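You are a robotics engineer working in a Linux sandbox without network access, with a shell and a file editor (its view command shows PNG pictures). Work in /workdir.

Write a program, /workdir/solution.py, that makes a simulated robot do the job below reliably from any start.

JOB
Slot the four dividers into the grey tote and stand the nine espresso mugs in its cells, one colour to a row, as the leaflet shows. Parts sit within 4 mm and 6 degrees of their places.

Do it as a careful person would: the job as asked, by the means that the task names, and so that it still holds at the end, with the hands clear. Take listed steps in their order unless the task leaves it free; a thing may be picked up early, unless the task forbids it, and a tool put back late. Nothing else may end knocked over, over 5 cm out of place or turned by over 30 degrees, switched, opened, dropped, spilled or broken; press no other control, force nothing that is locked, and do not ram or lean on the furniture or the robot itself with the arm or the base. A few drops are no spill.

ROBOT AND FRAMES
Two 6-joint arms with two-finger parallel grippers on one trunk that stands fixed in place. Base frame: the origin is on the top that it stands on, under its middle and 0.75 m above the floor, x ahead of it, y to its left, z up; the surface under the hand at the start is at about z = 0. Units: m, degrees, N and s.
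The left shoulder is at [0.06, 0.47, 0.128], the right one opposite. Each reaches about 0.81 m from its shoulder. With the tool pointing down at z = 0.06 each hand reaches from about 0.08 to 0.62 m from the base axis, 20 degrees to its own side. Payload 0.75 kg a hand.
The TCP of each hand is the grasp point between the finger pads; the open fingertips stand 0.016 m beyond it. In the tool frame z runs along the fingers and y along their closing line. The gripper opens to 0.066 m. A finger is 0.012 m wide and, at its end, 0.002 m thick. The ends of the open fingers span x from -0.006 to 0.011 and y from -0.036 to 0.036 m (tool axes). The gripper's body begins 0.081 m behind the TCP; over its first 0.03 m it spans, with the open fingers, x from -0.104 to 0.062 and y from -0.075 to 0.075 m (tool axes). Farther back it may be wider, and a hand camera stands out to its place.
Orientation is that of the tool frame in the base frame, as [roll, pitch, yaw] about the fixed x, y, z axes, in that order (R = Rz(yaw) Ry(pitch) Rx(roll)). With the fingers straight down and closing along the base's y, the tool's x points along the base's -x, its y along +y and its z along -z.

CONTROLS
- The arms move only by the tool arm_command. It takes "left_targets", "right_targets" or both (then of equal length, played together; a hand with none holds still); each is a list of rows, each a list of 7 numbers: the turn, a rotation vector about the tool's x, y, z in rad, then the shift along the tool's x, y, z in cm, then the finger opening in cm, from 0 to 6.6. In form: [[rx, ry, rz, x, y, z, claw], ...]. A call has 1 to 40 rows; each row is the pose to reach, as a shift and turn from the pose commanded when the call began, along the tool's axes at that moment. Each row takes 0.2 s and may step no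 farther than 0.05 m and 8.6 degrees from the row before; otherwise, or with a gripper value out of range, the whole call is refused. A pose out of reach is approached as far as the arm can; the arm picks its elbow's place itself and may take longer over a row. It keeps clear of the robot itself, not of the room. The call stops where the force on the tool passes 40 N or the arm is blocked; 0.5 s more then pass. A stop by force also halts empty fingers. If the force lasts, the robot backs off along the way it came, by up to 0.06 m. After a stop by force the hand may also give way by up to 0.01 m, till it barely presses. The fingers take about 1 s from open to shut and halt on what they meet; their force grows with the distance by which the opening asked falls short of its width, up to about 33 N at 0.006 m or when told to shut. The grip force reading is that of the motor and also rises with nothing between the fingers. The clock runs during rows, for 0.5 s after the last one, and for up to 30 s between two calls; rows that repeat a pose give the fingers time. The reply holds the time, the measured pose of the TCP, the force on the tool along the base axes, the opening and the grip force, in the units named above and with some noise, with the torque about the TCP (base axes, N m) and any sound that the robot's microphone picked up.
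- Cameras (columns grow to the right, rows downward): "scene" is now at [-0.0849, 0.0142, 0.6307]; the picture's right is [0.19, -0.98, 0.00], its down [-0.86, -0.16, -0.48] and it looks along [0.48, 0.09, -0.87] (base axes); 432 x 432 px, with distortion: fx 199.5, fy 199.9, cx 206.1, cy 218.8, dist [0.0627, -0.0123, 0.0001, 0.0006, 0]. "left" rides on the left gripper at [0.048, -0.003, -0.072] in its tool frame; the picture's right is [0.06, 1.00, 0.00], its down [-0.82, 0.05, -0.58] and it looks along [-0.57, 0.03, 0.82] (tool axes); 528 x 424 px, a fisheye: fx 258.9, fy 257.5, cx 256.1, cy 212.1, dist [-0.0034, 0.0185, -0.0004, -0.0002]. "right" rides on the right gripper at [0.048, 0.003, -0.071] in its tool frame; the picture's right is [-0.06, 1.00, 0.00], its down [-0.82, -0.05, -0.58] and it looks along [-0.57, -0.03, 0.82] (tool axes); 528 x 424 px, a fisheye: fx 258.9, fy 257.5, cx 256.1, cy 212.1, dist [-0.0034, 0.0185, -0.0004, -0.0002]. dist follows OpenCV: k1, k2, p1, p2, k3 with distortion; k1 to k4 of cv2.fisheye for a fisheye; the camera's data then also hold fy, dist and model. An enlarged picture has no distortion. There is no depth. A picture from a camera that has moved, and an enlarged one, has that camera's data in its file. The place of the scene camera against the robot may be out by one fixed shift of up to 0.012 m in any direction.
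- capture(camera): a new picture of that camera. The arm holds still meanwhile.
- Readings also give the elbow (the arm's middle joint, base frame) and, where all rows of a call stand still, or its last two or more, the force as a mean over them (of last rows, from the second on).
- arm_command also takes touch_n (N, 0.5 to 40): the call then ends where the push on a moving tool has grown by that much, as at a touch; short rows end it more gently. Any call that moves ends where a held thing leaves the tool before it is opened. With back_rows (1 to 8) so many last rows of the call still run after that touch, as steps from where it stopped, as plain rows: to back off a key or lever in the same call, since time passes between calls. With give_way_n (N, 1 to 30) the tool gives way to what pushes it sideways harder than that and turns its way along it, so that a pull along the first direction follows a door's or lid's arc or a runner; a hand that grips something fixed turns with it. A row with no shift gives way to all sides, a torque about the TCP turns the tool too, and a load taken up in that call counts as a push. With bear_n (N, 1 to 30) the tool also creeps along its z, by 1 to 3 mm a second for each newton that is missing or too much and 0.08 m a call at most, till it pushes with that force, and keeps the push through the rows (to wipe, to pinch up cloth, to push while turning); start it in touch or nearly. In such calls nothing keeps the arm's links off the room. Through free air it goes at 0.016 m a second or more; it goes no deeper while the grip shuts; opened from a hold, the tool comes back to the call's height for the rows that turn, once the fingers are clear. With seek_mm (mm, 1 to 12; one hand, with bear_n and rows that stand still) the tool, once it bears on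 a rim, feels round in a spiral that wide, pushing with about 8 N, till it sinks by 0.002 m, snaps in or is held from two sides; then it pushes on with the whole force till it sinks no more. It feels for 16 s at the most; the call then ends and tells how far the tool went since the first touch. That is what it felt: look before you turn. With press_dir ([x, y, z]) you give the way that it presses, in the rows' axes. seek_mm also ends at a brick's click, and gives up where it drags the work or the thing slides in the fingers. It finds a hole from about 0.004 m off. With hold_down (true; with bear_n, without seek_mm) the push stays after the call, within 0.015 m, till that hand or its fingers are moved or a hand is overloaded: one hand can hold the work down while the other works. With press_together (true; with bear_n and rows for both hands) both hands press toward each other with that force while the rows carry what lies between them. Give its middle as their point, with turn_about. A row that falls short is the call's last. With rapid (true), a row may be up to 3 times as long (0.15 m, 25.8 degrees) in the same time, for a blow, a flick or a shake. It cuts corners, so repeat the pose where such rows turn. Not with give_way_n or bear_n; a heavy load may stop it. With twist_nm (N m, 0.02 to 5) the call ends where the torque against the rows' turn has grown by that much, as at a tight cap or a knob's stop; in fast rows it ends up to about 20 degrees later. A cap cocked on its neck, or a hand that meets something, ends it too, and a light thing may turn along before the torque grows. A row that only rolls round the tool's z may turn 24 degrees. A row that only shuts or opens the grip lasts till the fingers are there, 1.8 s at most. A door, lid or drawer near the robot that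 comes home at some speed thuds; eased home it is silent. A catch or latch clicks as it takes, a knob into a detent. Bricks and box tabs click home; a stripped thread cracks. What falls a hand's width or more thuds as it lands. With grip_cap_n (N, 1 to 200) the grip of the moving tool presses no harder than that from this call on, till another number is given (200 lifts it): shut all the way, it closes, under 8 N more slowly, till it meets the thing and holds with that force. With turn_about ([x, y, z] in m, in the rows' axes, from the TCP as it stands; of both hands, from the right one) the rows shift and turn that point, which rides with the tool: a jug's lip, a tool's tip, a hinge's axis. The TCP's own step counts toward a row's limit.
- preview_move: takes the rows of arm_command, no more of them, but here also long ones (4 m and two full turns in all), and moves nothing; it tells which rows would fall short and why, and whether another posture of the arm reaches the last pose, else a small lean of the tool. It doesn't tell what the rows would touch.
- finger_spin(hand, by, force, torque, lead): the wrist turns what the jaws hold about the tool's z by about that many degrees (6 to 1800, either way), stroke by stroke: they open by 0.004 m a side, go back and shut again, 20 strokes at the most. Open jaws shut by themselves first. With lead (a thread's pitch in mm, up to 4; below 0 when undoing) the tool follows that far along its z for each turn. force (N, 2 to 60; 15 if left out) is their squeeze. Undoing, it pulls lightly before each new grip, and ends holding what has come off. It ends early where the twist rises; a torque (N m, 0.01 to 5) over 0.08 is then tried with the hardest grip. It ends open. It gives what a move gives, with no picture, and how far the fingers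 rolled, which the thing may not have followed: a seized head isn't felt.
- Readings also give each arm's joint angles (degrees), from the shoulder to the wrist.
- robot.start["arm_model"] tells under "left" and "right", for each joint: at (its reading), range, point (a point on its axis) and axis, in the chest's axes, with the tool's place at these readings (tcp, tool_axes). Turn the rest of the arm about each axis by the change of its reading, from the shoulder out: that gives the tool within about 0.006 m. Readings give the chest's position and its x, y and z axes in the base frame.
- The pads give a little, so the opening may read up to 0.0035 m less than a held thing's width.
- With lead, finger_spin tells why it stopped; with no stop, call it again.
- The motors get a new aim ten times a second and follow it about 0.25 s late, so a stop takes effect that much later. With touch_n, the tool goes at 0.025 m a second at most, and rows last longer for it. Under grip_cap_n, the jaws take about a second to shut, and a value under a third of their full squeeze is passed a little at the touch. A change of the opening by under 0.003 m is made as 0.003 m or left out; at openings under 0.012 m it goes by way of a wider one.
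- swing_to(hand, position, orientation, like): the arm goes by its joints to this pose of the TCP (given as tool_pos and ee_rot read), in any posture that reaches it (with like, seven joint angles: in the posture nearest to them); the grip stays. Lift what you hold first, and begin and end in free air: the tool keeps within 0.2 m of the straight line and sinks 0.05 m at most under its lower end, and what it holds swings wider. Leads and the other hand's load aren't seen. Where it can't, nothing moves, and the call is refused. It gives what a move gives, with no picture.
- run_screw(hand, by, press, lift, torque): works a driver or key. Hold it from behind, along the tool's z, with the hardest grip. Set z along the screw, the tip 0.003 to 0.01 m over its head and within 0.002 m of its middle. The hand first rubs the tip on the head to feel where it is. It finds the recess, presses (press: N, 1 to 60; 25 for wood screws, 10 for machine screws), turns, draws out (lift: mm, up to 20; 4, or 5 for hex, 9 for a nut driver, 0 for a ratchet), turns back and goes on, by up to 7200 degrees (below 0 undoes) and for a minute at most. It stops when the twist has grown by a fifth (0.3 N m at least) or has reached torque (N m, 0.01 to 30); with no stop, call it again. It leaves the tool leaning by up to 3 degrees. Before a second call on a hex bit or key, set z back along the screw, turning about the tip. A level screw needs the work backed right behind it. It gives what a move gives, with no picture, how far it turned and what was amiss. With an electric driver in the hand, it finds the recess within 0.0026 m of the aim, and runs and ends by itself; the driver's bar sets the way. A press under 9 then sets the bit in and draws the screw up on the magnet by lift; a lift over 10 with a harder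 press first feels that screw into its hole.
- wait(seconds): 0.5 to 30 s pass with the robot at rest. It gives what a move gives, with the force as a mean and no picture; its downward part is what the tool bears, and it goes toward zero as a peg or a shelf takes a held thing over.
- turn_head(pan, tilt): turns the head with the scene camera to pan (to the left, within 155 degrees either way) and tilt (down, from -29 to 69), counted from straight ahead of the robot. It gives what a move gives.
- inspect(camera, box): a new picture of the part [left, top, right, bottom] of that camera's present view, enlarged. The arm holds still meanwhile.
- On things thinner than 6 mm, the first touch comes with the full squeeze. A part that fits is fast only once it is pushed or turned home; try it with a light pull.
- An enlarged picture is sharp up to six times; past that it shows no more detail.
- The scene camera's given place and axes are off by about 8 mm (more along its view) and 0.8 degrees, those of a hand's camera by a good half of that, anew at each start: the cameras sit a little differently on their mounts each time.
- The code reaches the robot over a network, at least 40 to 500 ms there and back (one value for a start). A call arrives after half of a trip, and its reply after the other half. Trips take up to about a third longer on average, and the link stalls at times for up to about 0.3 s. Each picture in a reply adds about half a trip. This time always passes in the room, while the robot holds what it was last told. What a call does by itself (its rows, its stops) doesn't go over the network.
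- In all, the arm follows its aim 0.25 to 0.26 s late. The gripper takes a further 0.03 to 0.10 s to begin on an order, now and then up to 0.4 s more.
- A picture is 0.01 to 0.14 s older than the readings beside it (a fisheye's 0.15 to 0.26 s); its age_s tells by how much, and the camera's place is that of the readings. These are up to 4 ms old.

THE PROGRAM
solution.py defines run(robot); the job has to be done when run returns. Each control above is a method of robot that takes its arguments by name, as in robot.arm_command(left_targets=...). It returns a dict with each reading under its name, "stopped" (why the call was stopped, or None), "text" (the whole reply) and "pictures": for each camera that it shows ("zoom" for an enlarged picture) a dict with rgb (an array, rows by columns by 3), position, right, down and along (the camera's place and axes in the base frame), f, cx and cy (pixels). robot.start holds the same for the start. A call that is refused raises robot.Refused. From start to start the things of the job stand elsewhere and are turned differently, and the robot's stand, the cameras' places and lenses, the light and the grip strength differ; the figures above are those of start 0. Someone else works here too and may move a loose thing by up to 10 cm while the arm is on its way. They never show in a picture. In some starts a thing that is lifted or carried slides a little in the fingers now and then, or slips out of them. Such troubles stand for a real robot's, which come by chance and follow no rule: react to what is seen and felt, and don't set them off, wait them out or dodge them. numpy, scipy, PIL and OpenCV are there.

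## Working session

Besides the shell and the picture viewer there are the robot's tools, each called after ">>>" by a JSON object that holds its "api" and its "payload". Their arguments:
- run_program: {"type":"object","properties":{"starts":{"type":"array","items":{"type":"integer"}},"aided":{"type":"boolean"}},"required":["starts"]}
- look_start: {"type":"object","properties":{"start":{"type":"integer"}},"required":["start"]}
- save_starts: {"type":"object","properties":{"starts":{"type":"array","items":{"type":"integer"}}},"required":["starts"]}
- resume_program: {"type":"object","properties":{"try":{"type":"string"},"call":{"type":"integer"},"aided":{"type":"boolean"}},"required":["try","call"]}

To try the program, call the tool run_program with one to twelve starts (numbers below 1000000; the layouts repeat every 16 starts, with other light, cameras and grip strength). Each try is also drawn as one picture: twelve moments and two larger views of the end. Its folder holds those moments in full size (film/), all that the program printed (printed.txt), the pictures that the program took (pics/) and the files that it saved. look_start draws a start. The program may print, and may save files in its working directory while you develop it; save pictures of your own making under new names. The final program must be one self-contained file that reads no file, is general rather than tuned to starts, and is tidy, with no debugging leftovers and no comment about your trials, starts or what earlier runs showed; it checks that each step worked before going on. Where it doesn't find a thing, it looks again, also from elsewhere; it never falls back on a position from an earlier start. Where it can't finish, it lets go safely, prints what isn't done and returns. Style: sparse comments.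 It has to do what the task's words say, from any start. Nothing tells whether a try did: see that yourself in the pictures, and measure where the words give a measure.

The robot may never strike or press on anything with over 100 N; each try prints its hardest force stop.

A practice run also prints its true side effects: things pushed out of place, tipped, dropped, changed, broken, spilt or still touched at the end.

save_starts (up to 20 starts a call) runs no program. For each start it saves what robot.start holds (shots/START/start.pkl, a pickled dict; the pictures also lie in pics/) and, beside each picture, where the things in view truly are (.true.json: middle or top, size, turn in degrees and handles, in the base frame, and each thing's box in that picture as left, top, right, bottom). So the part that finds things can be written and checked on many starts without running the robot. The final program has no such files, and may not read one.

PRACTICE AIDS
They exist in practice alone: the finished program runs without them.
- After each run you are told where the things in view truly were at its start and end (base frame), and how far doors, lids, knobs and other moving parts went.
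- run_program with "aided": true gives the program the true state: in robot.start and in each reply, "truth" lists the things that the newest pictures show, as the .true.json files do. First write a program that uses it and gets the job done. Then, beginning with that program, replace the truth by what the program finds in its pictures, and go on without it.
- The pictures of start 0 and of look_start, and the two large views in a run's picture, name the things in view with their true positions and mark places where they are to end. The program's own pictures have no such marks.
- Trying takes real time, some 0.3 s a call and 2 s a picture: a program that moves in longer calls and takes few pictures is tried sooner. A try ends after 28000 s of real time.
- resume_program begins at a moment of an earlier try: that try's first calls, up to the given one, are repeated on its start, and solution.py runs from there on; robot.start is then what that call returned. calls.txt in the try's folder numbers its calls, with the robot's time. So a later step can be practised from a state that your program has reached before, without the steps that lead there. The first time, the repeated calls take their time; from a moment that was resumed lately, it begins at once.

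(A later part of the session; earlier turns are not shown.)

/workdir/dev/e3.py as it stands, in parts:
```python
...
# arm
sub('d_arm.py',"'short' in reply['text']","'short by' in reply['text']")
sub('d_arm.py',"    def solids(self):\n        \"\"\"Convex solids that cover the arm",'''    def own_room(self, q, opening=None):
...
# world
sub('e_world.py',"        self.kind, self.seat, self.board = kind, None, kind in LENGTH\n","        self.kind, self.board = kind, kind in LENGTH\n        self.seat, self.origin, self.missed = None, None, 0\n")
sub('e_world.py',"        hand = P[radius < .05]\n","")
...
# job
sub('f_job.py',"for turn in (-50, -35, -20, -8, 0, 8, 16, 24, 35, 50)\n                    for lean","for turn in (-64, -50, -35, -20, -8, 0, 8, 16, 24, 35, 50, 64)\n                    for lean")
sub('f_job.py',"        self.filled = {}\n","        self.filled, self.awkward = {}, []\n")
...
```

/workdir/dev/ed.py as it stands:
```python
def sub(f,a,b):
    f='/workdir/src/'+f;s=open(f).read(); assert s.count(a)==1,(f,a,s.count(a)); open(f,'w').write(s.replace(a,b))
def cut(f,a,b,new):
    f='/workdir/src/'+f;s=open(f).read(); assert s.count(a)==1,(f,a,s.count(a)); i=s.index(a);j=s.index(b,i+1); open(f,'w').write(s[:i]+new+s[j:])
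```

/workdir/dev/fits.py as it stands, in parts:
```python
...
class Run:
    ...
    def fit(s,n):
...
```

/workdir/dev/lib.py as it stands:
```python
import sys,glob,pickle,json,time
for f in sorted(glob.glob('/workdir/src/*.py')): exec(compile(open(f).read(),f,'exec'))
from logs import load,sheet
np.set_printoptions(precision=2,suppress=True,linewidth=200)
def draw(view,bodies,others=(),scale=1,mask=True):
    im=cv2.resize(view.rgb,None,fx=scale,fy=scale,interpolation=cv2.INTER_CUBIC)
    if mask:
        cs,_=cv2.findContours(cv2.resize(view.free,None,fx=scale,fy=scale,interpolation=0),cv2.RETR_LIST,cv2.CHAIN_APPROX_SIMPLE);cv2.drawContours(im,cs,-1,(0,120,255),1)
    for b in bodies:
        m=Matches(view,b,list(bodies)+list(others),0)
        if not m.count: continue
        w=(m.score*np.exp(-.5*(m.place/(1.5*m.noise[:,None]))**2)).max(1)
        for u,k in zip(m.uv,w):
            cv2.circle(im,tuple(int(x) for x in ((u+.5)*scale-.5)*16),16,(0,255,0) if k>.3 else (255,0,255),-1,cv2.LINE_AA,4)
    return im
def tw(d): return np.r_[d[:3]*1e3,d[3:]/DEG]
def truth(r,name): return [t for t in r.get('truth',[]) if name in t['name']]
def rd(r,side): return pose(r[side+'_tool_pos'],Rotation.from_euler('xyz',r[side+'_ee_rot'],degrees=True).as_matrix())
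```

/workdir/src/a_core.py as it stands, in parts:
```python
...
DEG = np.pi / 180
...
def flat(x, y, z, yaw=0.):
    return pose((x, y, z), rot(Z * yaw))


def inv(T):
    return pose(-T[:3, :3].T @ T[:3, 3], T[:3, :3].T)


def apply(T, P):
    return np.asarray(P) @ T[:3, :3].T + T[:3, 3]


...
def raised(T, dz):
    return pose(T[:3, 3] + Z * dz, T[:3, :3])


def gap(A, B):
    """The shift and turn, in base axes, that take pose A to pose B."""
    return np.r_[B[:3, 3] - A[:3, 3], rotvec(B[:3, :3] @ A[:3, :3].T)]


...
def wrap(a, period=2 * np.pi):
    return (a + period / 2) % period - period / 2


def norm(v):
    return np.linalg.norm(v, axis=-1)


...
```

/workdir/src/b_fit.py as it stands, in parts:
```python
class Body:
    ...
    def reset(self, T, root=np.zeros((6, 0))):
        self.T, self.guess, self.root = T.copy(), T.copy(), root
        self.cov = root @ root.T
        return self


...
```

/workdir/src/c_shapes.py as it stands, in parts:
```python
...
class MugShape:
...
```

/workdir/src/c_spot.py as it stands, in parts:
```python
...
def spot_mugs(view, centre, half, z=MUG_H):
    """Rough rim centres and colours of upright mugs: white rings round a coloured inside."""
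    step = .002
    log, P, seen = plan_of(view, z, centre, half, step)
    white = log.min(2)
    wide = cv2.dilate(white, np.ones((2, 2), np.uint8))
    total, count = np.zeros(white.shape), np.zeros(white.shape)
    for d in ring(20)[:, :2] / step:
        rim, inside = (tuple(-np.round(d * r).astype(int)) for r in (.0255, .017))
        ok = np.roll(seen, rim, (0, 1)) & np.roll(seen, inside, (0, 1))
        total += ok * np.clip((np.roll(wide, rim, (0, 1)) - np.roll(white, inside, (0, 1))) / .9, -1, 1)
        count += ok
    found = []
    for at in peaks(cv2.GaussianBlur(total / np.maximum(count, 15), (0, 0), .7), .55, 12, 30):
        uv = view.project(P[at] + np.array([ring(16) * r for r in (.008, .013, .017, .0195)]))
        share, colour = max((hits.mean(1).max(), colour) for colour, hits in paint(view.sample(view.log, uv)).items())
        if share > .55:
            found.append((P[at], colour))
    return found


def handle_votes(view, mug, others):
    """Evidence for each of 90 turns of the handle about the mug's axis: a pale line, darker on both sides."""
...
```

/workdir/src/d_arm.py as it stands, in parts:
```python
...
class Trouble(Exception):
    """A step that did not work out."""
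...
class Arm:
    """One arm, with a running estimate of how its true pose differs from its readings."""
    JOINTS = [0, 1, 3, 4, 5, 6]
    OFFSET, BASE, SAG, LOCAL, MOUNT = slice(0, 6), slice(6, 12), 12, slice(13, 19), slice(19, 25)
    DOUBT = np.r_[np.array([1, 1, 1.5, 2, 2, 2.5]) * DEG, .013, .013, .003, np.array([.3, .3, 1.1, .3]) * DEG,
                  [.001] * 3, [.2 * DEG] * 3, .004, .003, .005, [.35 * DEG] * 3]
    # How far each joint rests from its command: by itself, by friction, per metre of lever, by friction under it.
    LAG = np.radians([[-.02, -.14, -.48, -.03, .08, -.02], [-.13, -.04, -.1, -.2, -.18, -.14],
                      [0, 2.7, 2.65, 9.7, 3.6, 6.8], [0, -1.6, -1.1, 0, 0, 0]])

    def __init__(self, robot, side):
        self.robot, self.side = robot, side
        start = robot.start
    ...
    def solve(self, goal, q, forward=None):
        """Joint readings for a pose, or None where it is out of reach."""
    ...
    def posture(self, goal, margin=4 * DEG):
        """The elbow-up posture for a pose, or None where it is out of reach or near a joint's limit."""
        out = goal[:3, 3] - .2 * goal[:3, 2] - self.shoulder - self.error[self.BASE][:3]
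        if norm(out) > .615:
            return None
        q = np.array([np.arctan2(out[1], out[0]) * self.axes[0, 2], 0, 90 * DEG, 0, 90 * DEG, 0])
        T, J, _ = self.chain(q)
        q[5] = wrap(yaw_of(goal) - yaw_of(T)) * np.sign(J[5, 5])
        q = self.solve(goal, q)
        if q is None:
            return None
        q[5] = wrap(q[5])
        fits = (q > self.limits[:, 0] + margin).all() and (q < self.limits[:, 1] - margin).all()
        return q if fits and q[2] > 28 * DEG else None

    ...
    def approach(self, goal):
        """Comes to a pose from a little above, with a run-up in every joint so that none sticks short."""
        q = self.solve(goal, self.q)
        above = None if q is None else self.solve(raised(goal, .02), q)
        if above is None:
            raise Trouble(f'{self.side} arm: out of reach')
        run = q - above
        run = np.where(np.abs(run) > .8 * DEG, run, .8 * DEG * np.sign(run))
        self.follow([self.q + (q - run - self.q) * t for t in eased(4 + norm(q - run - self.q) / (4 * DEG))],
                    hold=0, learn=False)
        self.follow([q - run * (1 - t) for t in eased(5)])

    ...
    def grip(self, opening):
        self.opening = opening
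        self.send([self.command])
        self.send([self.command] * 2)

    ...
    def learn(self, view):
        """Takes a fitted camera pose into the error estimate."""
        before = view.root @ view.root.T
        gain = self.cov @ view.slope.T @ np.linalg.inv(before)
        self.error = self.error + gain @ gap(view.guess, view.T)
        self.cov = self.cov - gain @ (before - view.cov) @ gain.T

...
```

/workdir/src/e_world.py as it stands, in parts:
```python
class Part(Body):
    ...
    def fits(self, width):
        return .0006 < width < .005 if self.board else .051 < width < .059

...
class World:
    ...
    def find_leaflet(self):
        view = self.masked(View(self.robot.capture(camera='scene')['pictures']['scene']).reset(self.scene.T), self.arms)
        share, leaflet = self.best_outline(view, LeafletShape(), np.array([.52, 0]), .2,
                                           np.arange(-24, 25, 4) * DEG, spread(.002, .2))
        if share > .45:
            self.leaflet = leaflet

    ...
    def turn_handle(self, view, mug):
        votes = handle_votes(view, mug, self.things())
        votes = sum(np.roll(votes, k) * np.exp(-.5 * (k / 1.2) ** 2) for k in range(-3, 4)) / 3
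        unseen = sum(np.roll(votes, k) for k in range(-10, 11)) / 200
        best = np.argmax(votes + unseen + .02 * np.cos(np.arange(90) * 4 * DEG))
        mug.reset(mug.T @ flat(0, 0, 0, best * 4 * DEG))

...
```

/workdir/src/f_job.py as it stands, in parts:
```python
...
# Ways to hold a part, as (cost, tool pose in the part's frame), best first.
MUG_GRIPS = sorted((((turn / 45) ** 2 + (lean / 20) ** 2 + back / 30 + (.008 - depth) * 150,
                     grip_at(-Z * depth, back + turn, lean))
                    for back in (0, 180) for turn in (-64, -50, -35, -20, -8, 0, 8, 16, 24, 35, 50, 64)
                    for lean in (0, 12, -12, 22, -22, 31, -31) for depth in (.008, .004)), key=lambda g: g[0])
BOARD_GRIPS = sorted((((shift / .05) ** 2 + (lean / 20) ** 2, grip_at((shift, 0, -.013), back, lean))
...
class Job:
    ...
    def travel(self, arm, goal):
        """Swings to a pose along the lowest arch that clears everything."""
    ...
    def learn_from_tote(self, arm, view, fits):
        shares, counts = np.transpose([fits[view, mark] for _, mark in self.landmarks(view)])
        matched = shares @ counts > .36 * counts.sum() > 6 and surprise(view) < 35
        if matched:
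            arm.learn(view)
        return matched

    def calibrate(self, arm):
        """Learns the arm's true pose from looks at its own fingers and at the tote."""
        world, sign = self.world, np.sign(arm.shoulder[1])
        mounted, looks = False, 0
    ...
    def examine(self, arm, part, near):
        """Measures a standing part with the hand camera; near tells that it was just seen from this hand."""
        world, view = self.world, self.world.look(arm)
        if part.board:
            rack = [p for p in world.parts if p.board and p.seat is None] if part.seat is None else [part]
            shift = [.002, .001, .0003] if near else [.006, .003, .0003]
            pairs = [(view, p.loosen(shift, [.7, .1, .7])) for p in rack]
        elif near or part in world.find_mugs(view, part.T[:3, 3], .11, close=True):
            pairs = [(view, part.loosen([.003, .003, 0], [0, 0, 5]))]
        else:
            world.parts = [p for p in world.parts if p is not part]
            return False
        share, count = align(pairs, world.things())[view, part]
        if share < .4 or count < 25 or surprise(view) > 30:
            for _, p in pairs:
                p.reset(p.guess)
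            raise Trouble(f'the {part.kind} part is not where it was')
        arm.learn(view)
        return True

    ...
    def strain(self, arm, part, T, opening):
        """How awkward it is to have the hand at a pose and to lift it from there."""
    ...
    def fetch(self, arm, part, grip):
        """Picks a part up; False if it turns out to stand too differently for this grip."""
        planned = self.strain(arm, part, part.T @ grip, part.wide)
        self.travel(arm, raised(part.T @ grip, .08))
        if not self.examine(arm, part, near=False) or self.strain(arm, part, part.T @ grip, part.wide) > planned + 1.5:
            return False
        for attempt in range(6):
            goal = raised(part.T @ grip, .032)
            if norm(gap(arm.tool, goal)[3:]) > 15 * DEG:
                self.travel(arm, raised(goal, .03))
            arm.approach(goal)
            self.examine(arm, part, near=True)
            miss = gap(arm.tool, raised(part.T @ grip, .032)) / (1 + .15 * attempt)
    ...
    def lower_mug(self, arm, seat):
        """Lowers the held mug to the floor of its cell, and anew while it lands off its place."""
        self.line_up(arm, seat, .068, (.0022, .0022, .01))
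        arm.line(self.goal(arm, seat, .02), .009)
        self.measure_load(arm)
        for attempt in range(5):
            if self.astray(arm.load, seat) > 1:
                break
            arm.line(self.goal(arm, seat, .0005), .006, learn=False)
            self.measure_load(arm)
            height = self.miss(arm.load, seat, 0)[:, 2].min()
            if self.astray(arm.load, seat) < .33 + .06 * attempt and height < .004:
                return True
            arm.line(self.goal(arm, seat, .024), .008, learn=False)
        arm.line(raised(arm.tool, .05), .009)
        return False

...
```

```bash
cd /workdir/dev && python3 - <<'EOF'
from ed import *
sub('c_spot.py','if share > .55:','if share > .45:')
EOF
cat > t31.py <<'EOF'
from fits import *
rows=[]
for run in sorted(glob.glob('../runs/015_*')):
    r=Run(run);seen=set()
    for n,f in r.fits.items():
        if f['who'] not in('examine','see_held_mug','verify'): continue
        if f['objs'][f['pairs'][0][1]]['name'] not in('blue','yellow','red'): continue
        pairs,others=r.fit(n);mug=pairs[0][1];mug.shape=MugShape()
        for v in dict.fromkeys(p[0] for p in pairs):
            votes=handle_votes(v,mug,others)
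            votes=sum(np.roll(votes,k)*np.exp(-.5*(k/1.2)**2) for k in range(-3,4))/3
            b=np.argmax(votes);far=np.abs(wrap(np.arange(90)*4*DEG))>9*DEG
            e=apply(inv(mug.T),v.T[:3,3])
            rows.append((f['who']+('2' if len(set(p[0] for p in pairs))>1 else '')+('F' if f['who']=='examine' and e[2]>.115 else ''),wrap(b*4*DEG)/DEG,votes[b],votes[~far].max(),votes[far].max(),run[-7:],n,e*1e3))
pickle.dump(rows,open('../tmp/votes.pkl','wb'))
for w in sorted(set(r[0] for r in rows)):
    R=[r for r in rows if r[0]==w];print(w,len(R),'own',np.percentile([r[3] for r in R],[0,2,10,50]),'other',np.percentile([r[4] for r in R],[50,90,98,100]))
    for r in R:
        if abs(r[1])>6 and r[2]>.5 or r[3]<.5 and w!='verify2': print('   ','%.0f %.2f own %.2f'%r[1:4],r[5:])
EOF
time python3 t31.py
```

```text
examine 128 own [-2.4   0.    2.1   3.38] other [0.   0.56 1.71 3.08]
    0 0.00 own 0.00 ('start10', 121, array([ 68.57,  -6.72, 112.55]))
    20 3.08 own 0.31 ('start10', 122, array([ 64.49, -28.71,  69.85]))
    148 0.00 own -1.59 ('start13', 121, array([61.13, 12.59, 86.52]))
    32 0.03 own 0.00 ('start13', 332, array([ 74.97,   7.09, 111.55]))
    -8 2.02 own 2.02 ('start13', 333, array([77.13,  7.98, 68.07]))
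    -12 0.63 own 0.59 ('start13', 334, array([76.17, 10.69, 66.86]))
    -168 -0.91 own -2.40 ('_start9', 641, array([ 26.79,   9.99, 108.14]))
examineF 241 own [-2.21  0.95  2.56  3.39] other [-1.    0.26  1.38  1.53]
    -84 -1.00 own -1.57 ('_start3', 168, array([ 13.44,   4.72, 118.61]))
    0 0.15 own 0.15 ('_start7', 216, array([ -6.52,  -0.14, 122.63]))
    4 0.38 own 0.38 ('_start7', 246, array([ 62.34,  17.47, 131.46]))
    84 -0.08 own -2.21 ('_start8', 183, array([ 11.21,   3.55, 127.17]))
see_held_mug 648 own [1.15 1.6  2.33 3.35] other [1.74 3.31 4.48 5.98]
    12 1.29 own 1.15 ('start10', 127, array([ 64.24, -31.27,  36.57]))
    16 5.25 own 2.09 ('start10', 130, array([ 64.17, -30.8 ,  36.17]))
    16 3.96 own 2.61 ('start10', 133, array([ 64.35, -32.26,  37.62]))
    16 2.65 own 2.09 ('start10', 136, array([ 64.83, -32.14,  37.91]))
    -32 3.21 own 3.11 ('start10', 277, array([26.24,  1.87, 74.11]))
    -36 3.25 own 2.72 ('start10', 360, array([54.41,  3.25, 54.39]))
    -68 3.20 own 2.93 ('start10', 414, array([37.98,  1.99, 66.62]))
    -52 3.87 own 3.22 ('start10', 612, array([46.58, 12.7 , 67.45]))
    56 4.39 own 3.51 ('start11', 130, array([44.67,  7.77, 69.75]))
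    56 4.46 own 3.20 ('start11', 133, array([44.79,  7.61, 69.66]))
    56 5.00 own 3.24 ('start11', 136, array([45.43,  7.82, 69.25]))
    48 4.75 own 2.33 ('start11', 170, array([58.23,  7.92, 55.68]))
    48 3.96 own 2.34 ('start11', 173, array([58.2 ,  8.09, 55.53]))
    52 4.18 own 3.04 ('start11', 176, array([58.06,  8.65, 55.15]))
    52 5.98 own 2.66 ('start11', 179, array([58.17,  8.84, 55.14]))
    -32 2.78 own 1.64 ('start11', 257, array([27.29,  6.32, 86.52]))
    48 2.31 own 1.60 ('start11', 427, array([24.9 ,  5.36, 88.67]))
    56 1.89 own 1.85 ('start11', 430, array([25.53,  5.22, 88.34]))
    -60 3.32 own 2.76 ('start11', 455, array([45.59, 10.29, 77.95]))
    -64 3.45 own 2.88 ('start11', 458, array([45.66, 10.21, 77.87]))
    36 2.76 own 2.43 ('start11', 513, array([-4.81,  2.19, 91.82]))
    -32 2.72 own 1.47 ('start11', 539, array([27.55, 10.2 , 86.96]))
    48 2.37 own 1.43 ('start11', 542, array([26.98,  9.72, 87.29]))
    52 1.79 own 1.76 ('start11', 598, array([27.39,  3.64, 86.73]))
    52 2.26 own 2.23 ('start11', 601, array([27.33,  3.93, 86.74]))
    -64 3.42 own 3.29 ('start13', 191, array([45.12,  9.46, 70.48]))
    68 3.89 own 3.71 ('start13', 194, array([45.19,  9.64, 70.23]))
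    64 3.99 own 3.28 ('start13', 197, array([45.33,  9.71, 70.17]))
    60 4.47 own 3.36 ('start13', 200, array([45.49,  9.83, 70.05]))
    -24 2.98 own 2.49 ('start13', 277, array([26.92, 13.12, 78.51]))
    -28 2.20 own 1.90 ('start13', 280, array([27.14, 12.81, 78.48]))
    76 4.16 own 1.24 ('start13', 345, array([72.05, 25.73, 32.22]))
    -68 3.32 own 1.95 ('start13', 410, array([43.72, 11.98, 69.98]))
    -68 3.28 own 1.95 ('start13', 413, array([43.69, 11.97, 69.95]))
    -68 3.07 own 2.08 ('start13', 416, array([43.75, 11.98, 69.9 ]))
    -68 3.41 own 1.96 ('start13', 419, array([43.74, 11.92, 69.91]))
    -44 3.67 own 3.40 ('start13', 422, array([44.04, 11.77, 69.44]))
    48 4.50 own 2.67 ('start14', 124, array([61.92,  6.82, 61.29]))
    48 4.86 own 2.61 ('start14', 127, array([61.93,  6.81, 61.26]))
    52 4.48 own 3.50 ('start14', 130, array([61.93,  7.12, 61.13]))
    68 4.21 own 2.27 ('start14', 133, array([62.77,  7.34, 60.54]))
    68 4.09 own 2.09 ('start14', 136, array([63.04,  7.28, 60.3 ]))
    -28 3.08 own 2.53 ('start14', 399, array([30.63, 11.27, 78.41]))
    -28 1.85 own 1.67 ('start14', 896, array([32.79, 11.11, 80.06]))
    72 2.67 own 2.51 ('start14', 1415, array([ 0.82,  2.37, 85.67]))
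    48 2.57 own 1.65 ('start14', 1503, array([30.67,  9.87, 81.11]))
    44 2.66 own 1.88 ('start14', 1506, array([30.54,  9.88, 81.14]))
    44 2.86 own 1.95 ('start14', 1527, array([30.56, 10.13, 81.14]))
    44 4.00 own 2.43 ('start15', 121, array([62.34,  7.64, 53.15]))
    52 3.94 own 3.31 ('start15', 127, array([62.38,  7.78, 53.06]))
    60 5.23 own 2.19 ('start15', 130, array([62.59,  7.7 , 52.81]))
    -60 3.05 own 2.92 ('start15', 164, array([48.02,  5.85, 71.42]))
    -52 3.18 own 3.14 ('start15', 167, array([48.03,  5.86, 71.34]))
    52 4.48 own 3.58 ('start15', 170, array([48.15,  5.97, 71.07]))
    56 3.73 own 2.91 ('start15', 173, array([48.34,  6.02, 71.07]))
    -44 3.59 own 3.29 ('start15', 252, array([48.22,  6.01, 70.69]))
    -32 2.65 own 2.41 ('start15', 476, array([23.24,  3.32, 80.34]))
    -36 4.61 own 2.36 ('_start2', 144, array([55.42,  6.62, 59.59]))
    52 4.93 own 3.54 ('_start2', 147, array([55.35,  7.3 , 59.43]))
    52 4.67 own 2.57 ('_start2', 150, array([55.49,  7.54, 59.46]))
    40 2.95 own 2.86 ('_start2', 227, array([40.14,  3.98, 76.69]))
    32 2.91 own 2.58 ('_start2', 259, array([11.76,  5.78, 78.06]))
    48 2.03 own 1.49 ('_start2', 295, array([24.82,  8.64, 74.73]))
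    -44 4.55 own 3.56 ('_start3', 137, array([49.55,  1.66, 72.75]))
    48 4.33 own 4.09 ('_start3', 140, array([49.61,  1.74, 72.56]))
    52 4.37 own 3.06 ('_start3', 143, array([49.82,  2.05, 72.41]))
    -32 3.02 own 1.90 ('_start3', 295, array([27.54,  9.6 , 81.93]))
    40 3.11 own 2.93 ('_start3', 369, array([ 1.45,  2.34, 90.11]))
    48 2.52 own 2.15 ('_start3', 441, array([28.05,  4.78, 82.33]))
    48 2.72 own 1.98 ('_start3', 481, array([29.42,  4.9 , 85.11]))
    -32 2.74 own 2.18 ('_start3', 577, array([30.08,  4.9 , 81.76]))
    48 2.16 own 1.79 ('_start3', 646, array([27.11,  7.84, 82.5 ]))
    -36 2.51 own 2.41 ('_start4', 509, array([64.02, 19.91, 51.66]))
    -44 2.81 own 2.52 ('_start4', 512, array([63.97, 19.99, 51.68]))
    -72 2.59 own 2.58 ('_start4', 581, array([25.83,  3.73, 87.22]))
    -32 2.44 own 1.39 ('_start4', 705, array([24.52, 10.43, 87.39]))
    -52 3.53 own 3.41 ('_start4', 844, array([42.2 , -2.25, 66.52]))
    -32 2.73 own 2.00 ('_start4', 935, array([27.3 ,  5.95, 89.  ]))
    48 3.57 own 3.26 ('_start6', 350, array([65.57, 10.37, 66.71]))
    28 2.82 own 2.39 ('_start6', 353, array([65.71, 10.51, 66.72]))
    28 3.10 own 2.32 ('_start6', 356, array([65.95, 10.58, 66.5 ]))
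    -52 3.24 own 3.00 ('_start7', 152, array([43.45,  3.54, 77.95]))
    56 4.28 own 3.71 ('_start7', 158, array([43.75,  3.86, 77.35]))
    -28 2.60 own 2.49 ('_start7', 221, array([-7.53,  0.04, 89.92]))
    32 2.80 own 2.10 ('_start7', 337, array([ 5.86,  4.51, 89.83]))
    36 2.91 own 2.64 ('_start7', 340, array([ 7.81,  5.63, 89.45]))
    -32 2.31 own 1.94 ('_start7', 460, array([23.82,  8.74, 86.87]))
    48 2.80 own 1.99 ('_start7', 463, array([23.89,  9.45, 86.73]))
    -36 4.06 own 3.19 ('_start7', 496, array([56.77, 16.34, 67.89]))
    -40 3.07 own 2.19 ('_start7', 499, array([56.96, 16.37, 67.9 ]))
    -40 2.40 own 2.03 ('_start7', 502, array([56.96, 16.37, 67.86]))
    -40 3.08 own 2.22 ('_start7', 505, array([56.99, 16.41, 67.87]))
    -44 2.42 own 2.05 ('_start7', 508, array([56.99, 16.41, 67.86]))
    -48 4.09 own 3.20 ('_start8', 114, array([43.46,  3.91, 79.17]))
    -32 3.01 own 2.68 ('_start8', 233, array([14.89,  5.12, 93.42]))
    -156 2.39 own 1.94 ('_start8', 302, array([14.35,  9.5 , 93.78]))
    -36 2.39 own 2.21 ('_start8', 305, array([15.39, 10.35, 93.27]))
    -28 2.46 own 1.54 ('_start8', 337, array([29.65, 12.21, 90.63]))
    -44 3.45 own 3.09 ('_start9', 107, array([50.91,  4.24, 77.27]))
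    -44 3.42 own 3.10 ('_start9', 110, array([50.9 ,  4.29, 77.25]))
    64 4.26 own 3.52 ('_start9', 113, array([51.02,  4.49, 76.86]))
    56 5.18 own 3.02 ('_start9', 116, array([51.19,  4.54, 76.84]))
    -48 3.51 own 3.15 ('_start9', 476, array([49.14,  3.6 , 78.88]))
    -48 3.31 own 3.06 ('_start9', 479, array([49.12,  3.65, 78.91]))
    -68 3.31 own 2.63 ('_start9', 562, array([41.19,  6.63, 67.64]))
    -68 3.37 own 2.60 ('_start9', 565, array([41.15,  6.6 , 67.69]))
    68 3.73 own 1.17 ('_start9', 608, array([72.05, 27.53, 54.6 ]))
    64 4.00 own 1.36 ('_start9', 611, array([72.44, 27.52, 52.22]))
    72 3.49 own 1.34 ('_start9', 614, array([72.61, 28.32, 55.44]))
    56 3.42 own 1.18 ('_start9', 617, array([73.09, 28.07, 53.4 ]))
    -28 2.89 own 2.45 ('_start9', 696, array([27.34,  8.48, 75.09]))
    48 2.29 own 1.64 ('_start9', 699, array([25.87,  7.94, 76.03]))
verify 115 own [1.01 1.84 3.14 3.63] other [1.17 1.79 1.98 2.04]
    16 1.79 own 1.01 ('start10', 139, array([ 64.51, -30.18,  83.64]))
verify2 334 own [-0.53 -0.37 -0.01  0.  ] other [0.67 1.55 1.89 2.13]
    164 1.03 own 0.00 ('start10', 633, array([-145.35, -126.59,  179.88]))
    164 2.13 own 0.00 ('start10', 636, array([-99.92, -65.35, 179.99]))
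    160 1.12 own -0.01 ('start11', 619, array([-124.97, -134.24,  181.86]))
    168 1.15 own -0.31 ('start11', 622, array([-75.25, -78.22, 182.2 ]))
    168 1.17 own 0.00 ('start11', 623, array([-105.2 ,  -53.21,  189.21]))
    164 1.06 own 0.00 ('start13', 827, array([-139.34, -137.22,  180.11]))
    164 0.90 own 0.00 ('start13', 828, array([-156.26, -108.81,  181.16]))
    -84 0.52 own -0.22 ('start13', 829, array([ -89.78, -158.12,  181.12]))
    164 1.43 own -0.02 ('start13', 830, array([-91.06, -79.06, 180.12]))
    168 1.27 own 0.00 ('start13', 831, array([-111.5 ,  -48.74,  181.06]))
    164 0.92 own 0.00 ('start13', 1227, array([-141.14, -136.41,  179.33]))
    164 0.87 own 0.00 ('start13', 1228, array([-155.03, -108.01,  182.51]))
    -84 0.52 own -0.20 ('start13', 1229, array([ -90.13, -155.97,  182.49]))
    164 1.40 own -0.01 ('start13', 1230, array([-92.67, -78.25, 179.33]))
    164 1.08 own 0.00 ('start13', 1231, array([-110.76,  -47.03,  182.42]))
    164 0.90 own 0.00 ('start13', 1631, array([-138.73, -138.41,  178.78]))
    168 0.68 own 0.00 ('start13', 1632, array([-155.09, -106.96,  183.14]))
    164 1.40 own -0.02 ('start13', 1634, array([-90.49, -80.4 , 178.77]))
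    164 1.02 own 0.00 ('start13', 1635, array([-110.71,  -46.19,  183.08]))
    164 1.07 own -0.00 ('start14', 1317, array([-129.99, -137.11,  189.41]))
    160 1.08 own 0.00 ('start14', 1318, array([-159.38, -119.33,  182.26]))
    -40 1.61 own 1.53 ('start14', 1319, array([ -90.45, -172.75,  182.33]))
    -160 0.86 own 0.00 ('start14', 1320, array([-127.17,   50.36,  182.34]))
    160 1.81 own -0.00 ('start14', 1988, array([-129.97, -137.21,  188.8 ]))
    176 0.59 own 0.00 ('start14', 1989, array([-159.74, -116.36,  182.45]))
    156 1.69 own -0.14 ('start14', 1991, array([-85.72, -76.92, 188.82]))
    168 0.92 own 0.00 ('start14', 1992, array([-112.12,  -59.91,  182.47]))
    -160 0.74 own 0.00 ('start14', 1994, array([-127.75,   52.43,  182.48]))
    160 1.21 own -0.00 ('start14', 2442, array([-130.67, -136.2 ,  189.85]))
    164 0.70 own 0.00 ('start14', 2443, array([-159.23, -118.35,  182.33]))
    152 1.81 own -0.15 ('start14', 2445, array([-86.35, -75.99, 189.87]))
    168 0.94 own 0.00 ('start14', 2446, array([-112.02,  -61.16,  182.36]))
    -160 0.86 own 0.00 ('start14', 2448, array([-127.64,   51.52,  182.38]))
    156 1.08 own -0.01 ('start15', 488, array([-121.23, -140.87,  183.92]))
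    160 1.60 own -0.42 ('start15', 491, array([-71.89, -84.54, 183.94]))
    156 1.10 own -0.00 ('_start2', 825, array([-129.63, -130.74,  187.23]))
    160 1.28 own -0.26 ('_start2', 828, array([-80.46, -74.1 , 187.17]))
    160 0.65 own -0.00 ('_start2', 1315, array([-130.38, -131.6 ,  186.27]))
    160 1.06 own -0.23 ('_start2', 1318, array([-81.24, -75.08, 186.17]))
    156 1.36 own -0.00 ('_start2', 1805, array([-128.59, -132.25,  185.49]))
    176 0.68 own 0.00 ('_start2', 1806, array([-181.18, -114.67,  177.97]))
    160 1.11 own -0.26 ('_start2', 1808, array([-79.35, -75.62, 185.37]))
    164 1.06 own 0.00 ('_start3', 991, array([-132.06, -136.82,  186.04]))
    164 1.37 own -0.11 ('_start3', 994, array([-85.22, -79.67, 186.03]))
    168 0.91 own 0.00 ('_start3', 995, array([-107.79,  -67.43,  183.55]))
    176 0.90 own 0.00 ('_start4', 780, array([-140.43, -126.29,  182.5 ]))
    168 1.80 own -0.01 ('_start4', 781, array([-92.09, -68.29, 182.53]))
    168 0.70 own 0.00 ('_start4', 782, array([-110.81,  -49.47,  186.04]))
    164 0.89 own 0.00 ('_start4', 953, array([-137.2 , -126.73,  183.68]))
    176 0.56 own 0.00 ('_start4', 954, array([-153.78, -109.02,  193.53]))
    -80 0.50 own -0.12 ('_start4', 955, array([ -85.14, -158.33,  193.5 ]))
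    164 1.41 own -0.05 ('_start4', 956, array([-88.72, -68.84, 183.67]))
    168 0.68 own 0.00 ('_start4', 957, array([-110.27,  -48.05,  193.47]))
    176 0.72 own 0.00 ('_start6', 610, array([-127.48, -121.9 ,  176.29]))
    176 0.52 own 0.00 ('_start6', 611, array([-158.54, -111.97,  188.52]))
    168 1.47 own -0.13 ('_start6', 613, array([-79.91, -66.2 , 176.3 ]))
    164 0.75 own 0.00 ('_start6', 614, array([-116.01,  -46.83,  188.67]))
    128 1.85 own -0.01 ('_start7', 514, array([-119.88, -134.54,  188.51]))
    156 1.33 own 0.00 ('_start7', 515, array([-156.55, -120.69,  190.83]))
    164 2.04 own -0.28 ('_start7', 517, array([-69.54, -80.07, 188.57]))
    164 1.46 own 0.00 ('_start7', 518, array([-105.21,  -66.67,  190.79]))
    160 1.05 own -0.01 ('_start8', 691, array([-125.64, -134.79,  190.71]))
    168 0.89 own 0.00 ('_start8', 692, array([-150.45, -134.11,  192.52]))
    168 1.29 own -0.37 ('_start8', 694, array([-75.74, -80.34, 190.68]))
    168 1.67 own 0.00 ('_start8', 695, array([-108.54,  -70.73,  192.51]))
    160 1.59 own -0.01 ('_start8', 1039, array([-125.45, -133.88,  188.99]))
    168 0.91 own 0.00 ('_start8', 1040, array([-151.58, -132.49,  197.16]))
    168 1.89 own -0.38 ('_start8', 1042, array([-75.26, -79.69, 188.87]))
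    168 1.77 own 0.00 ('_start8', 1043, array([-108.7 ,  -70.16,  197.17]))
    156 1.27 own -0.01 ('_start8', 1387, array([-125.5 , -135.77,  190.52]))
    168 0.90 own 0.00 ('_start8', 1388, array([-149.72, -134.68,  195.48]))
    168 1.83 own -0.34 ('_start8', 1390, array([-75.24, -81.62, 190.47]))
    168 1.80 own 0.00 ('_start8', 1391, array([-108.4 ,  -70.82,  195.47]))
    156 1.84 own -0.01 ('_start9', 745, array([-129.63, -137.84,  190.28]))
    164 1.50 own -0.32 ('_start9', 746, array([-82.6 , -81.47, 190.47]))
    -156 0.87 own 0.00 ('_start9', 749, array([-152.73,   66.5 ,  181.14]))
    -156 0.87 own 0.00 ('_start9', 750, array([-91.02,  15.39, 181.16]))
    160 1.05 own -0.01 ('_start9', 914, array([-128.34, -137.91,  190.02]))
    172 0.64 own 0.00 ('_start9', 915, array([-184.9 , -101.04,  180.52]))
    -92 0.55 own -0.05 ('_start9', 916, array([-122.74, -152.28,  180.46]))
    164 2.06 own -0.32 ('_start9', 917, array([-81.17, -81.49, 190.21]))
    -156 0.95 own 0.00 ('_start9', 920, array([-153.68,   65.38,  180.55]))
    -156 0.92 own 0.00 ('_start9', 921, array([-92.24,  13.55, 180.55]))
real	0m27.117s
user	0m24.819s
sys	0m2.378s
```

```bash
cd /workdir/dev && python3 - <<'EOF'
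from ed import *
sub('f_job.py','''                    for back in (0, 180) for turn in (-64, -50, -35, -20, -8, 0, 8, 16, 24, 35, 50, 64)
                    for lean in (0, 12, -12, 22, -22, 31, -31) for depth in (.008, .004)), key=lambda g: g[0])''',
'''                    for back, leans in ((0, (0, 12, -12, 22, 31)), (180, (22, 31))) for lean in leans
                    for turn in (-50, -35, -20, -8, 0, 8, 16, 24, 35, 50) for depth in (.008, .004)),
                   key=lambda g: g[0])''')
cut('f_job.py','''        if not self.examine(arm, part, near=False)''','''        if part.board:
            arm.grip(part.wide)''','''        for attempt in range(7):
            seen = self.examine(arm, part, near=attempt > 0)
            if not seen or self.strain(arm, part, part.T @ grip, part.wide) > planned + 1.5:
                return False
            goal = raised(part.T @ grip, .032)
            miss = gap(arm.tool, goal) / (.85 + .15 * attempt)
            if attempt and norm(miss[:2]) < .0018 and norm(miss[3:]) < (1 if part.board else 3) * DEG:
                break
            if norm(miss[3:]) > 15 * DEG:
                self.travel(arm, raised(goal, .03))
            arm.approach(goal)
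        else:
            raise Trouble('the hand does not settle over the part')
''')
sub('f_job.py','''        arm.learn(view)
        return True

    def steady''','''        arm.learn(view)
        if near and not part.board:
            world.turn_handle(view, part)
        return True

    def steady''')
sub('e_world.py','''        best = np.argmax(votes + unseen + .02 * np.cos(np.arange(90) * 4 * DEG))
        mug.reset(mug.T @ flat(0, 0, 0, best * 4 * DEG))''','''        turns = wrap(np.arange(90) * 4 * DEG)
        turn = turns[np.argmax(votes + unseen + .02 * np.cos(turns))]
        if abs(turn) > 6 * DEG:
            mug.reset(mug.T @ flat(0, 0, 0, turn))''')
sub('d_arm.py','''        above = None if q is None else self.solve(raised(goal, .02), q)
        if above is None:
            raise Trouble(f'{self.side} arm: out of reach')
        run = q - above
''','''        if q is None:
            raise Trouble(f'{self.side} arm: out of reach')
        above = self.solve(raised(goal, .02), q)
        run = np.ones(6) * 1e-9 if above is None else q - above
''')
sub('d_arm.py','.013, .013, .003,','.016, .014, .003,')
sub('f_job.py','self.goal(arm, seat, .0005)','self.goal(arm, seat, .001)')
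EOF
(python3 tplan.py 0 1 2 3 4 5 6 7 > ../tmp/p1.txt & python3 tplan.py 8 9 10 11 12 13 14 15 > ../tmp/p2.txt; wait); cat ../tmp/p1.txt ../tmp/p2.txt | cut -d' ' -f1,6-; grep -n "find_boards\|parts\|search\|TROUBLE" ../runs/015_start6/out.txt | head -60 | cut -c1-200
```

```text
0 b0:L+0/0> b0:R+8/0 b1:L+8/22 blue:FAIL y0:L+0/0> y0:R+8/0 y1:L+8/12 y2:L+8/0 r0:L+0/0> r0:R+16/0 r1:L+16/12 r2:L+8/0 20s
1 b0:R+8/0 b1:L+8/22 b2:L+16/12 y0:L+8/31 y1:L+8/12 y2:L+8/0 r0:L+16/31 r1:L+16/12 r2:L+8/0 12s
2 b0:R+8/0 b1:R+8/-12 b2:L-8/22 y0:L+0/0> y0:R+8/0 y1:L+8/31 y2:L+8/12 r0:L+0/0> r0:R+16/0 r1:L+16/22 r2:L+8/0 14s
3 b0:L+0/0> b0:R+8/0 b1:L+16/31 b2:L+0/22 y0:L+8/31 y1:L+8/12 y2:L-0/-12> y2:L+16/12 r0:L+16/22 r1:L+16/12 r2:L+8/0 15s
4 b0:R+8/0 b1:L+8/31 b2:L+8/12 y0:L+0/0> y0:R+8/0 y1:L+8/22 y2:L+0/12 r0:L+0/0> r0:R+16/0 r1:L+16/12 r2:L+8/0 15s
5 b0:L+16/-12 b1:L+8/0 b2:L+8/0 y0:L+0/0> y0:R+8/12 y1:L+0/0> y1:R+16/0 y2:L+16/-12 r0:L+0/0> r0:R+16/12 r1:L+0/0> r1:R+16/0 r2:L+8/0> r2:R+16/-12 22s
6 b0:L+8/22 b1:L+8/12 b2:L+16/-12 y0:L+8/12 y1:L-20/12> y1:L+8/0 y2:L-172/22 r0:L+16/12 r1:L+16/0 r2:L+8/0 17s
7 b0:L+0/0> b0:R+8/0 b1:L+16/31 b2:L+50/-12> b2:L+0/22 y0:R+8/0 y1:L+16/22 y2:L+16/12 r0:L+16/22 r1:L+16/12 r2:L+16/-12 15s
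8 b0:R+8/0 b1:L+16/31 b2:L+0/22 y0:R+0/0 y1:L+8/22 y2:L+16/12 r0:L+16/31 r1:L+16/12 r2:L+8/0 12s
9 b0:R+8/0 b1:L+8/31 b2:L+16/12 y0:L+0/0> y0:R+8/0 y1:L+8/22 y2:L+180/22> y2:L+8/0 r0:L+0/0> r0:R+16/0 r1:L+16/12 r2:L+8/0 17s
10 b0:R+160/31 b1:L+8/31 b2:L+8/12 y0:R+16/-12 y1:L+8/31 y2:L+8/-12> y2:R+8/0 r0:L+0/0> r0:R+16/0 r1:L+16/22 r2:L+8/0 18s
11 b0:L+0/0> b0:R+8/0 b1:L+8/22 b2:L+180/22> b2:L+16/12 y0:R+0/22 y1:L+8/12 y2:L+8/0 r0:L+16/31 r1:L+16/12 r2:L-0/-12 17s
12 b0:L+0/0> b0:R+8/22 b1:L+8/0 b2:L+8/0 y0:L+0/0> y0:R+8/12 y1:L+8/0> y1:R+8/0 y2:L-35/-12> y2:R+8/0 r0:L+0/0> r0:R+24/12 r1:L-8/0> r1:R+8/0 r2:L+8/0> r2:R+8/0 23s
13 b0:R+8/-12 b1:L+8/22 b2:L+180/22> b2:L+8/12 y0:L+0/0> y0:R+8/0 y1:L+8/22 y2:L+0/22 r0:L+16/31 r1:L+16/12 r2:L+8/12 13s
14 b0:R+8/-12 b1:L+8/31 b2:L+16/-12> b2:L+16/12 y0:L+8/31 y1:L+8/12 y2:L-130/22> y2:L+16/12 r0:L+16/22 r1:L+16/12 r2:L+8/0 17s
15 b0:R+8/-12 b1:L+0/0> b1:R+8/0 b2:L-8/22 y0:L+0/0> y0:R+8/0 y1:L+8/22 y2:L+0/0> y2:R+8/0 r0:L+0/0> r0:R+16/0 r1:L+16/22 r2:L+8/12 16s
3:    #29 find_boards v13:s71/176 | short(0.5 0.3)
4:    #30 find_boards v13:l40/182 | long(11.6 1.8)
5:    #31 find_boards v13:l48/182 | long(4.5 0.3)
6:    #32 find_boards v13:s70/176 | short(1.6 0.4)
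7:  parts s(333,-228,0) l(333,-192,0) s(332,-156,0) y(325,219,-36) r(418,220,-44) b(110,264,116) r(91,93,144) b(324,308,-52) r(423,339,32) b(522,310,84) y(213,488,56) y(199,387,-148)
35:[85 t=108] search long
37:    #78 find_boards v49:l40/182 | long(11.6 1.7)
38:    #79 find_boards v49:s72/176 | short(2.0 0.4)
39:    #80 find_boards v49:s68/176 | short(1.7 0.4)
40:  parts s(332,-155,0) s(333,-228,0) y(325,219,-36) r(418,220,-44) b(110,264,116) r(91,93,144) b(324,308,-52) r(423,339,32) b(522,310,84) y(213,488,56) y(199,387,-148)
41:    #81 find_boards v50:s23/163 | short(3.0 0.2)
42:    #82 find_boards v50:l19/87 | long(6.6 0.6)
43:    #83 find_boards v55:l53/89 | long(1.4 0.3)
44:    #84 find_boards v55:s49/165 | short(4.1 0.4)
45:    #85 find_boards v55:s77/124 | short(13.2 0.4)
86:TROUBLE [205] right arm: out of reach
92:    #136 find_boards v105:l38/182 | long(11.8 1.5)
93:    #137 find_boards v105:s72/176 | short(2.0 0.4)
94:    #138 find_boards v105:s68/176 | short(1.7 0.4)
95:  parts s(332,-155,0) s(333,-227,0) y(325,219,-36) r(418,220,-44) b(110,264,116) r(91,93,144) b(324,308,-52) r(423,339,32) b(522,310,84) y(213,488,56) y(199,387,-148)
96:[231 t=312] search long
98:    #162 find_boards v115:l39/182 | long(12.0 1.5)
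99:    #163 find_boards v115:s72/176 | short(2.0 0.4)
100:    #164 find_boards v115:s68/176 | short(1.7 0.4)
101:  parts s(332,-155,0) s(333,-228,0) y(325,219,-36) r(418,220,-44) b(110,264,116) r(91,93,144) b(324,308,-52) r(423,339,32) b(522,310,84) y(213,488,56) y(199,387,-148)
102:    #165 find_boards v116:s24/163 | short(1.2 0.2)
103:    #166 find_boards v116:l17/88 | long(6.2 0.1)
104:    #167 find_boards v119:s22/86 | short(0.9 0.8)
105:    #168 find_boards v121:l62/90 | long(0.9 0.3)
106:    #169 find_boards v121:s52/162 | short(5.1 0.5)
107:    #170 find_boards v121:s67/131 | short(3.5 0.5)
108:    #171 find_boards v121:s25/106 | short(7.3 0.6)
140:TROUBLE [330] right arm: out of reach
146:    #216 find_boards v162:l40/182 | long(5.4 0.1)
147:    #217 find_boards v162:s72/176 | short(2.0 0.4)
148:    #218 find_boards v162:s68/176 | short(1.7 0.4)
149:  parts l(351,-264,0) s(332,-155,0) s(333,-228,0) y(325,219,-36) r(418,220,-44) b(110,264,116) r(91,93,144) b(324,308,-52) r(423,339,32) b(522,310,84) y(213,488,56) y(199,387,-148)
```

```bash
cd /workdir/dev && grep -h PLAN ../runs/014_start0/out.txt | cut -c1-120; python3 - <<'EOF'
from ed import *
sub('f_job.py','''((0, (0, 12, -12, 22, 31)), (180, (22, 31)))''','''((0, (0, 12, -12, 22, -22, 31)), (180, (22, 31)))''')
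sub('f_job.py','''(turn / 45) ** 2 + (lean / 20) ** 2 + back / 30''','''(turn / 45) ** 2 + (lean / (20 if lean > 0 else 13)) ** 2 + back / 30''')
EOF
python3 tplan.py 0; python3 fits.py 015_start6 30 83 168
```

```text
[40 t=60] PLAN long 0 [ 376.5 -235.4] -0 right turn 180 lean 0 shift 17 final 0.2s
[90 t=131] PLAN long 1 [ 378.2 -306.5] -0 right turn 0 lean 0 shift -3 final 0.0s
[160 t=232] PLAN short 0 [ 379.2 -199.5] -1 right turn 0 lean 12 shift -4 final 0.7s
[203 t=294] PLAN short 1 [ 379.6 -269.9] -0 right turn 0 lean 0 shift -3 final 0.4s
[255 t=354] PLAN blue 0 [374.3 265.8] -52 left turn 0 lean 0 shift -3 stage [150.   0.] 4.2s
[286 t=419] PLAN blue 0 [149.1   0.5] 180 right turn 8 lean 0 shift -3 final 2.1s
[326 t=481] PLAN blue 1 [618.7 383.6] -124 left turn -20 lean -12 shift -1 stage [150.   0.] 3.5s
[338 t=502] PLAN blue 1 [607.8 380.7] 44 left turn 8 lean 22 shift -5 final 3.2s
[372 t=556] PLAN blue 1 [428.8 -34.1] -46 left turn 8 lean 22 shift -5 final 1.5s
[410 t=607] PLAN blue 2 [ 89.3 341.9] -160 left turn 64 lean -31 shift 0 stage [150.   0.] 3.6s
[443 t=672] PLAN blue 2 [150.8  -0. ] -60 left turn 8 lean 12 shift -4 final 1.3s
[479 t=722] PLAN yellow 0 [463.  314.7] -60 left turn 0 lean 0 shift -3 stage [150.   0.] 3.5s
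[509 t=783] PLAN yellow 0 [149.3  -1. ] 180 right turn 8 lean 0 shift -3 final 0.8s
[545 t=840] PLAN yellow 1 [372.  177.3] -104 left turn 8 lean 12 shift -4 final 1.3s
[584 t=912] PLAN yellow 2 [254.8 294.5] -168 left turn 8 lean 0 shift -3 final 0.9s
[626 t=980] PLAN red 0 [155.5 115.4] -4 left turn 0 lean 0 shift -3 stage [150.   0.] 4.1s
[659 t=1037] PLAN red 0 [150.9  -0.1] 180 right turn 16 lean 0 shift -3 final 1.9s
[699 t=1098] PLAN red 1 [463.6 175.7] -44 left turn 16 lean 12 shift -4 final 1.8s
[735 t=1160] PLAN red 2 [363.1 369.6] 24 left turn 8 lean 0 shift -3 final 1.2s
[745 t=1171] PLAN red 2 [364.9 371.6] -33 left turn 0 lean 12 shift -4 final 1.9s
[788 t=1249] PLAN red 2 [272.2  32.4] -46 left turn 8 lean 0 shift -3 final 3.3s
0 l0:R+180/0/17 l1:R+0/0 s0:R+0/12 s1:R+0/0 b0:L+0/0> b0:R+8/0 b1:L+8/22 blue:FAIL y0:L+0/0> y0:R+8/0 y1:L+8/12 y2:L+8/0 r0:L+0/0> r0:R+16/0 r1:L+16/12 r2:L+8/0 22s
```

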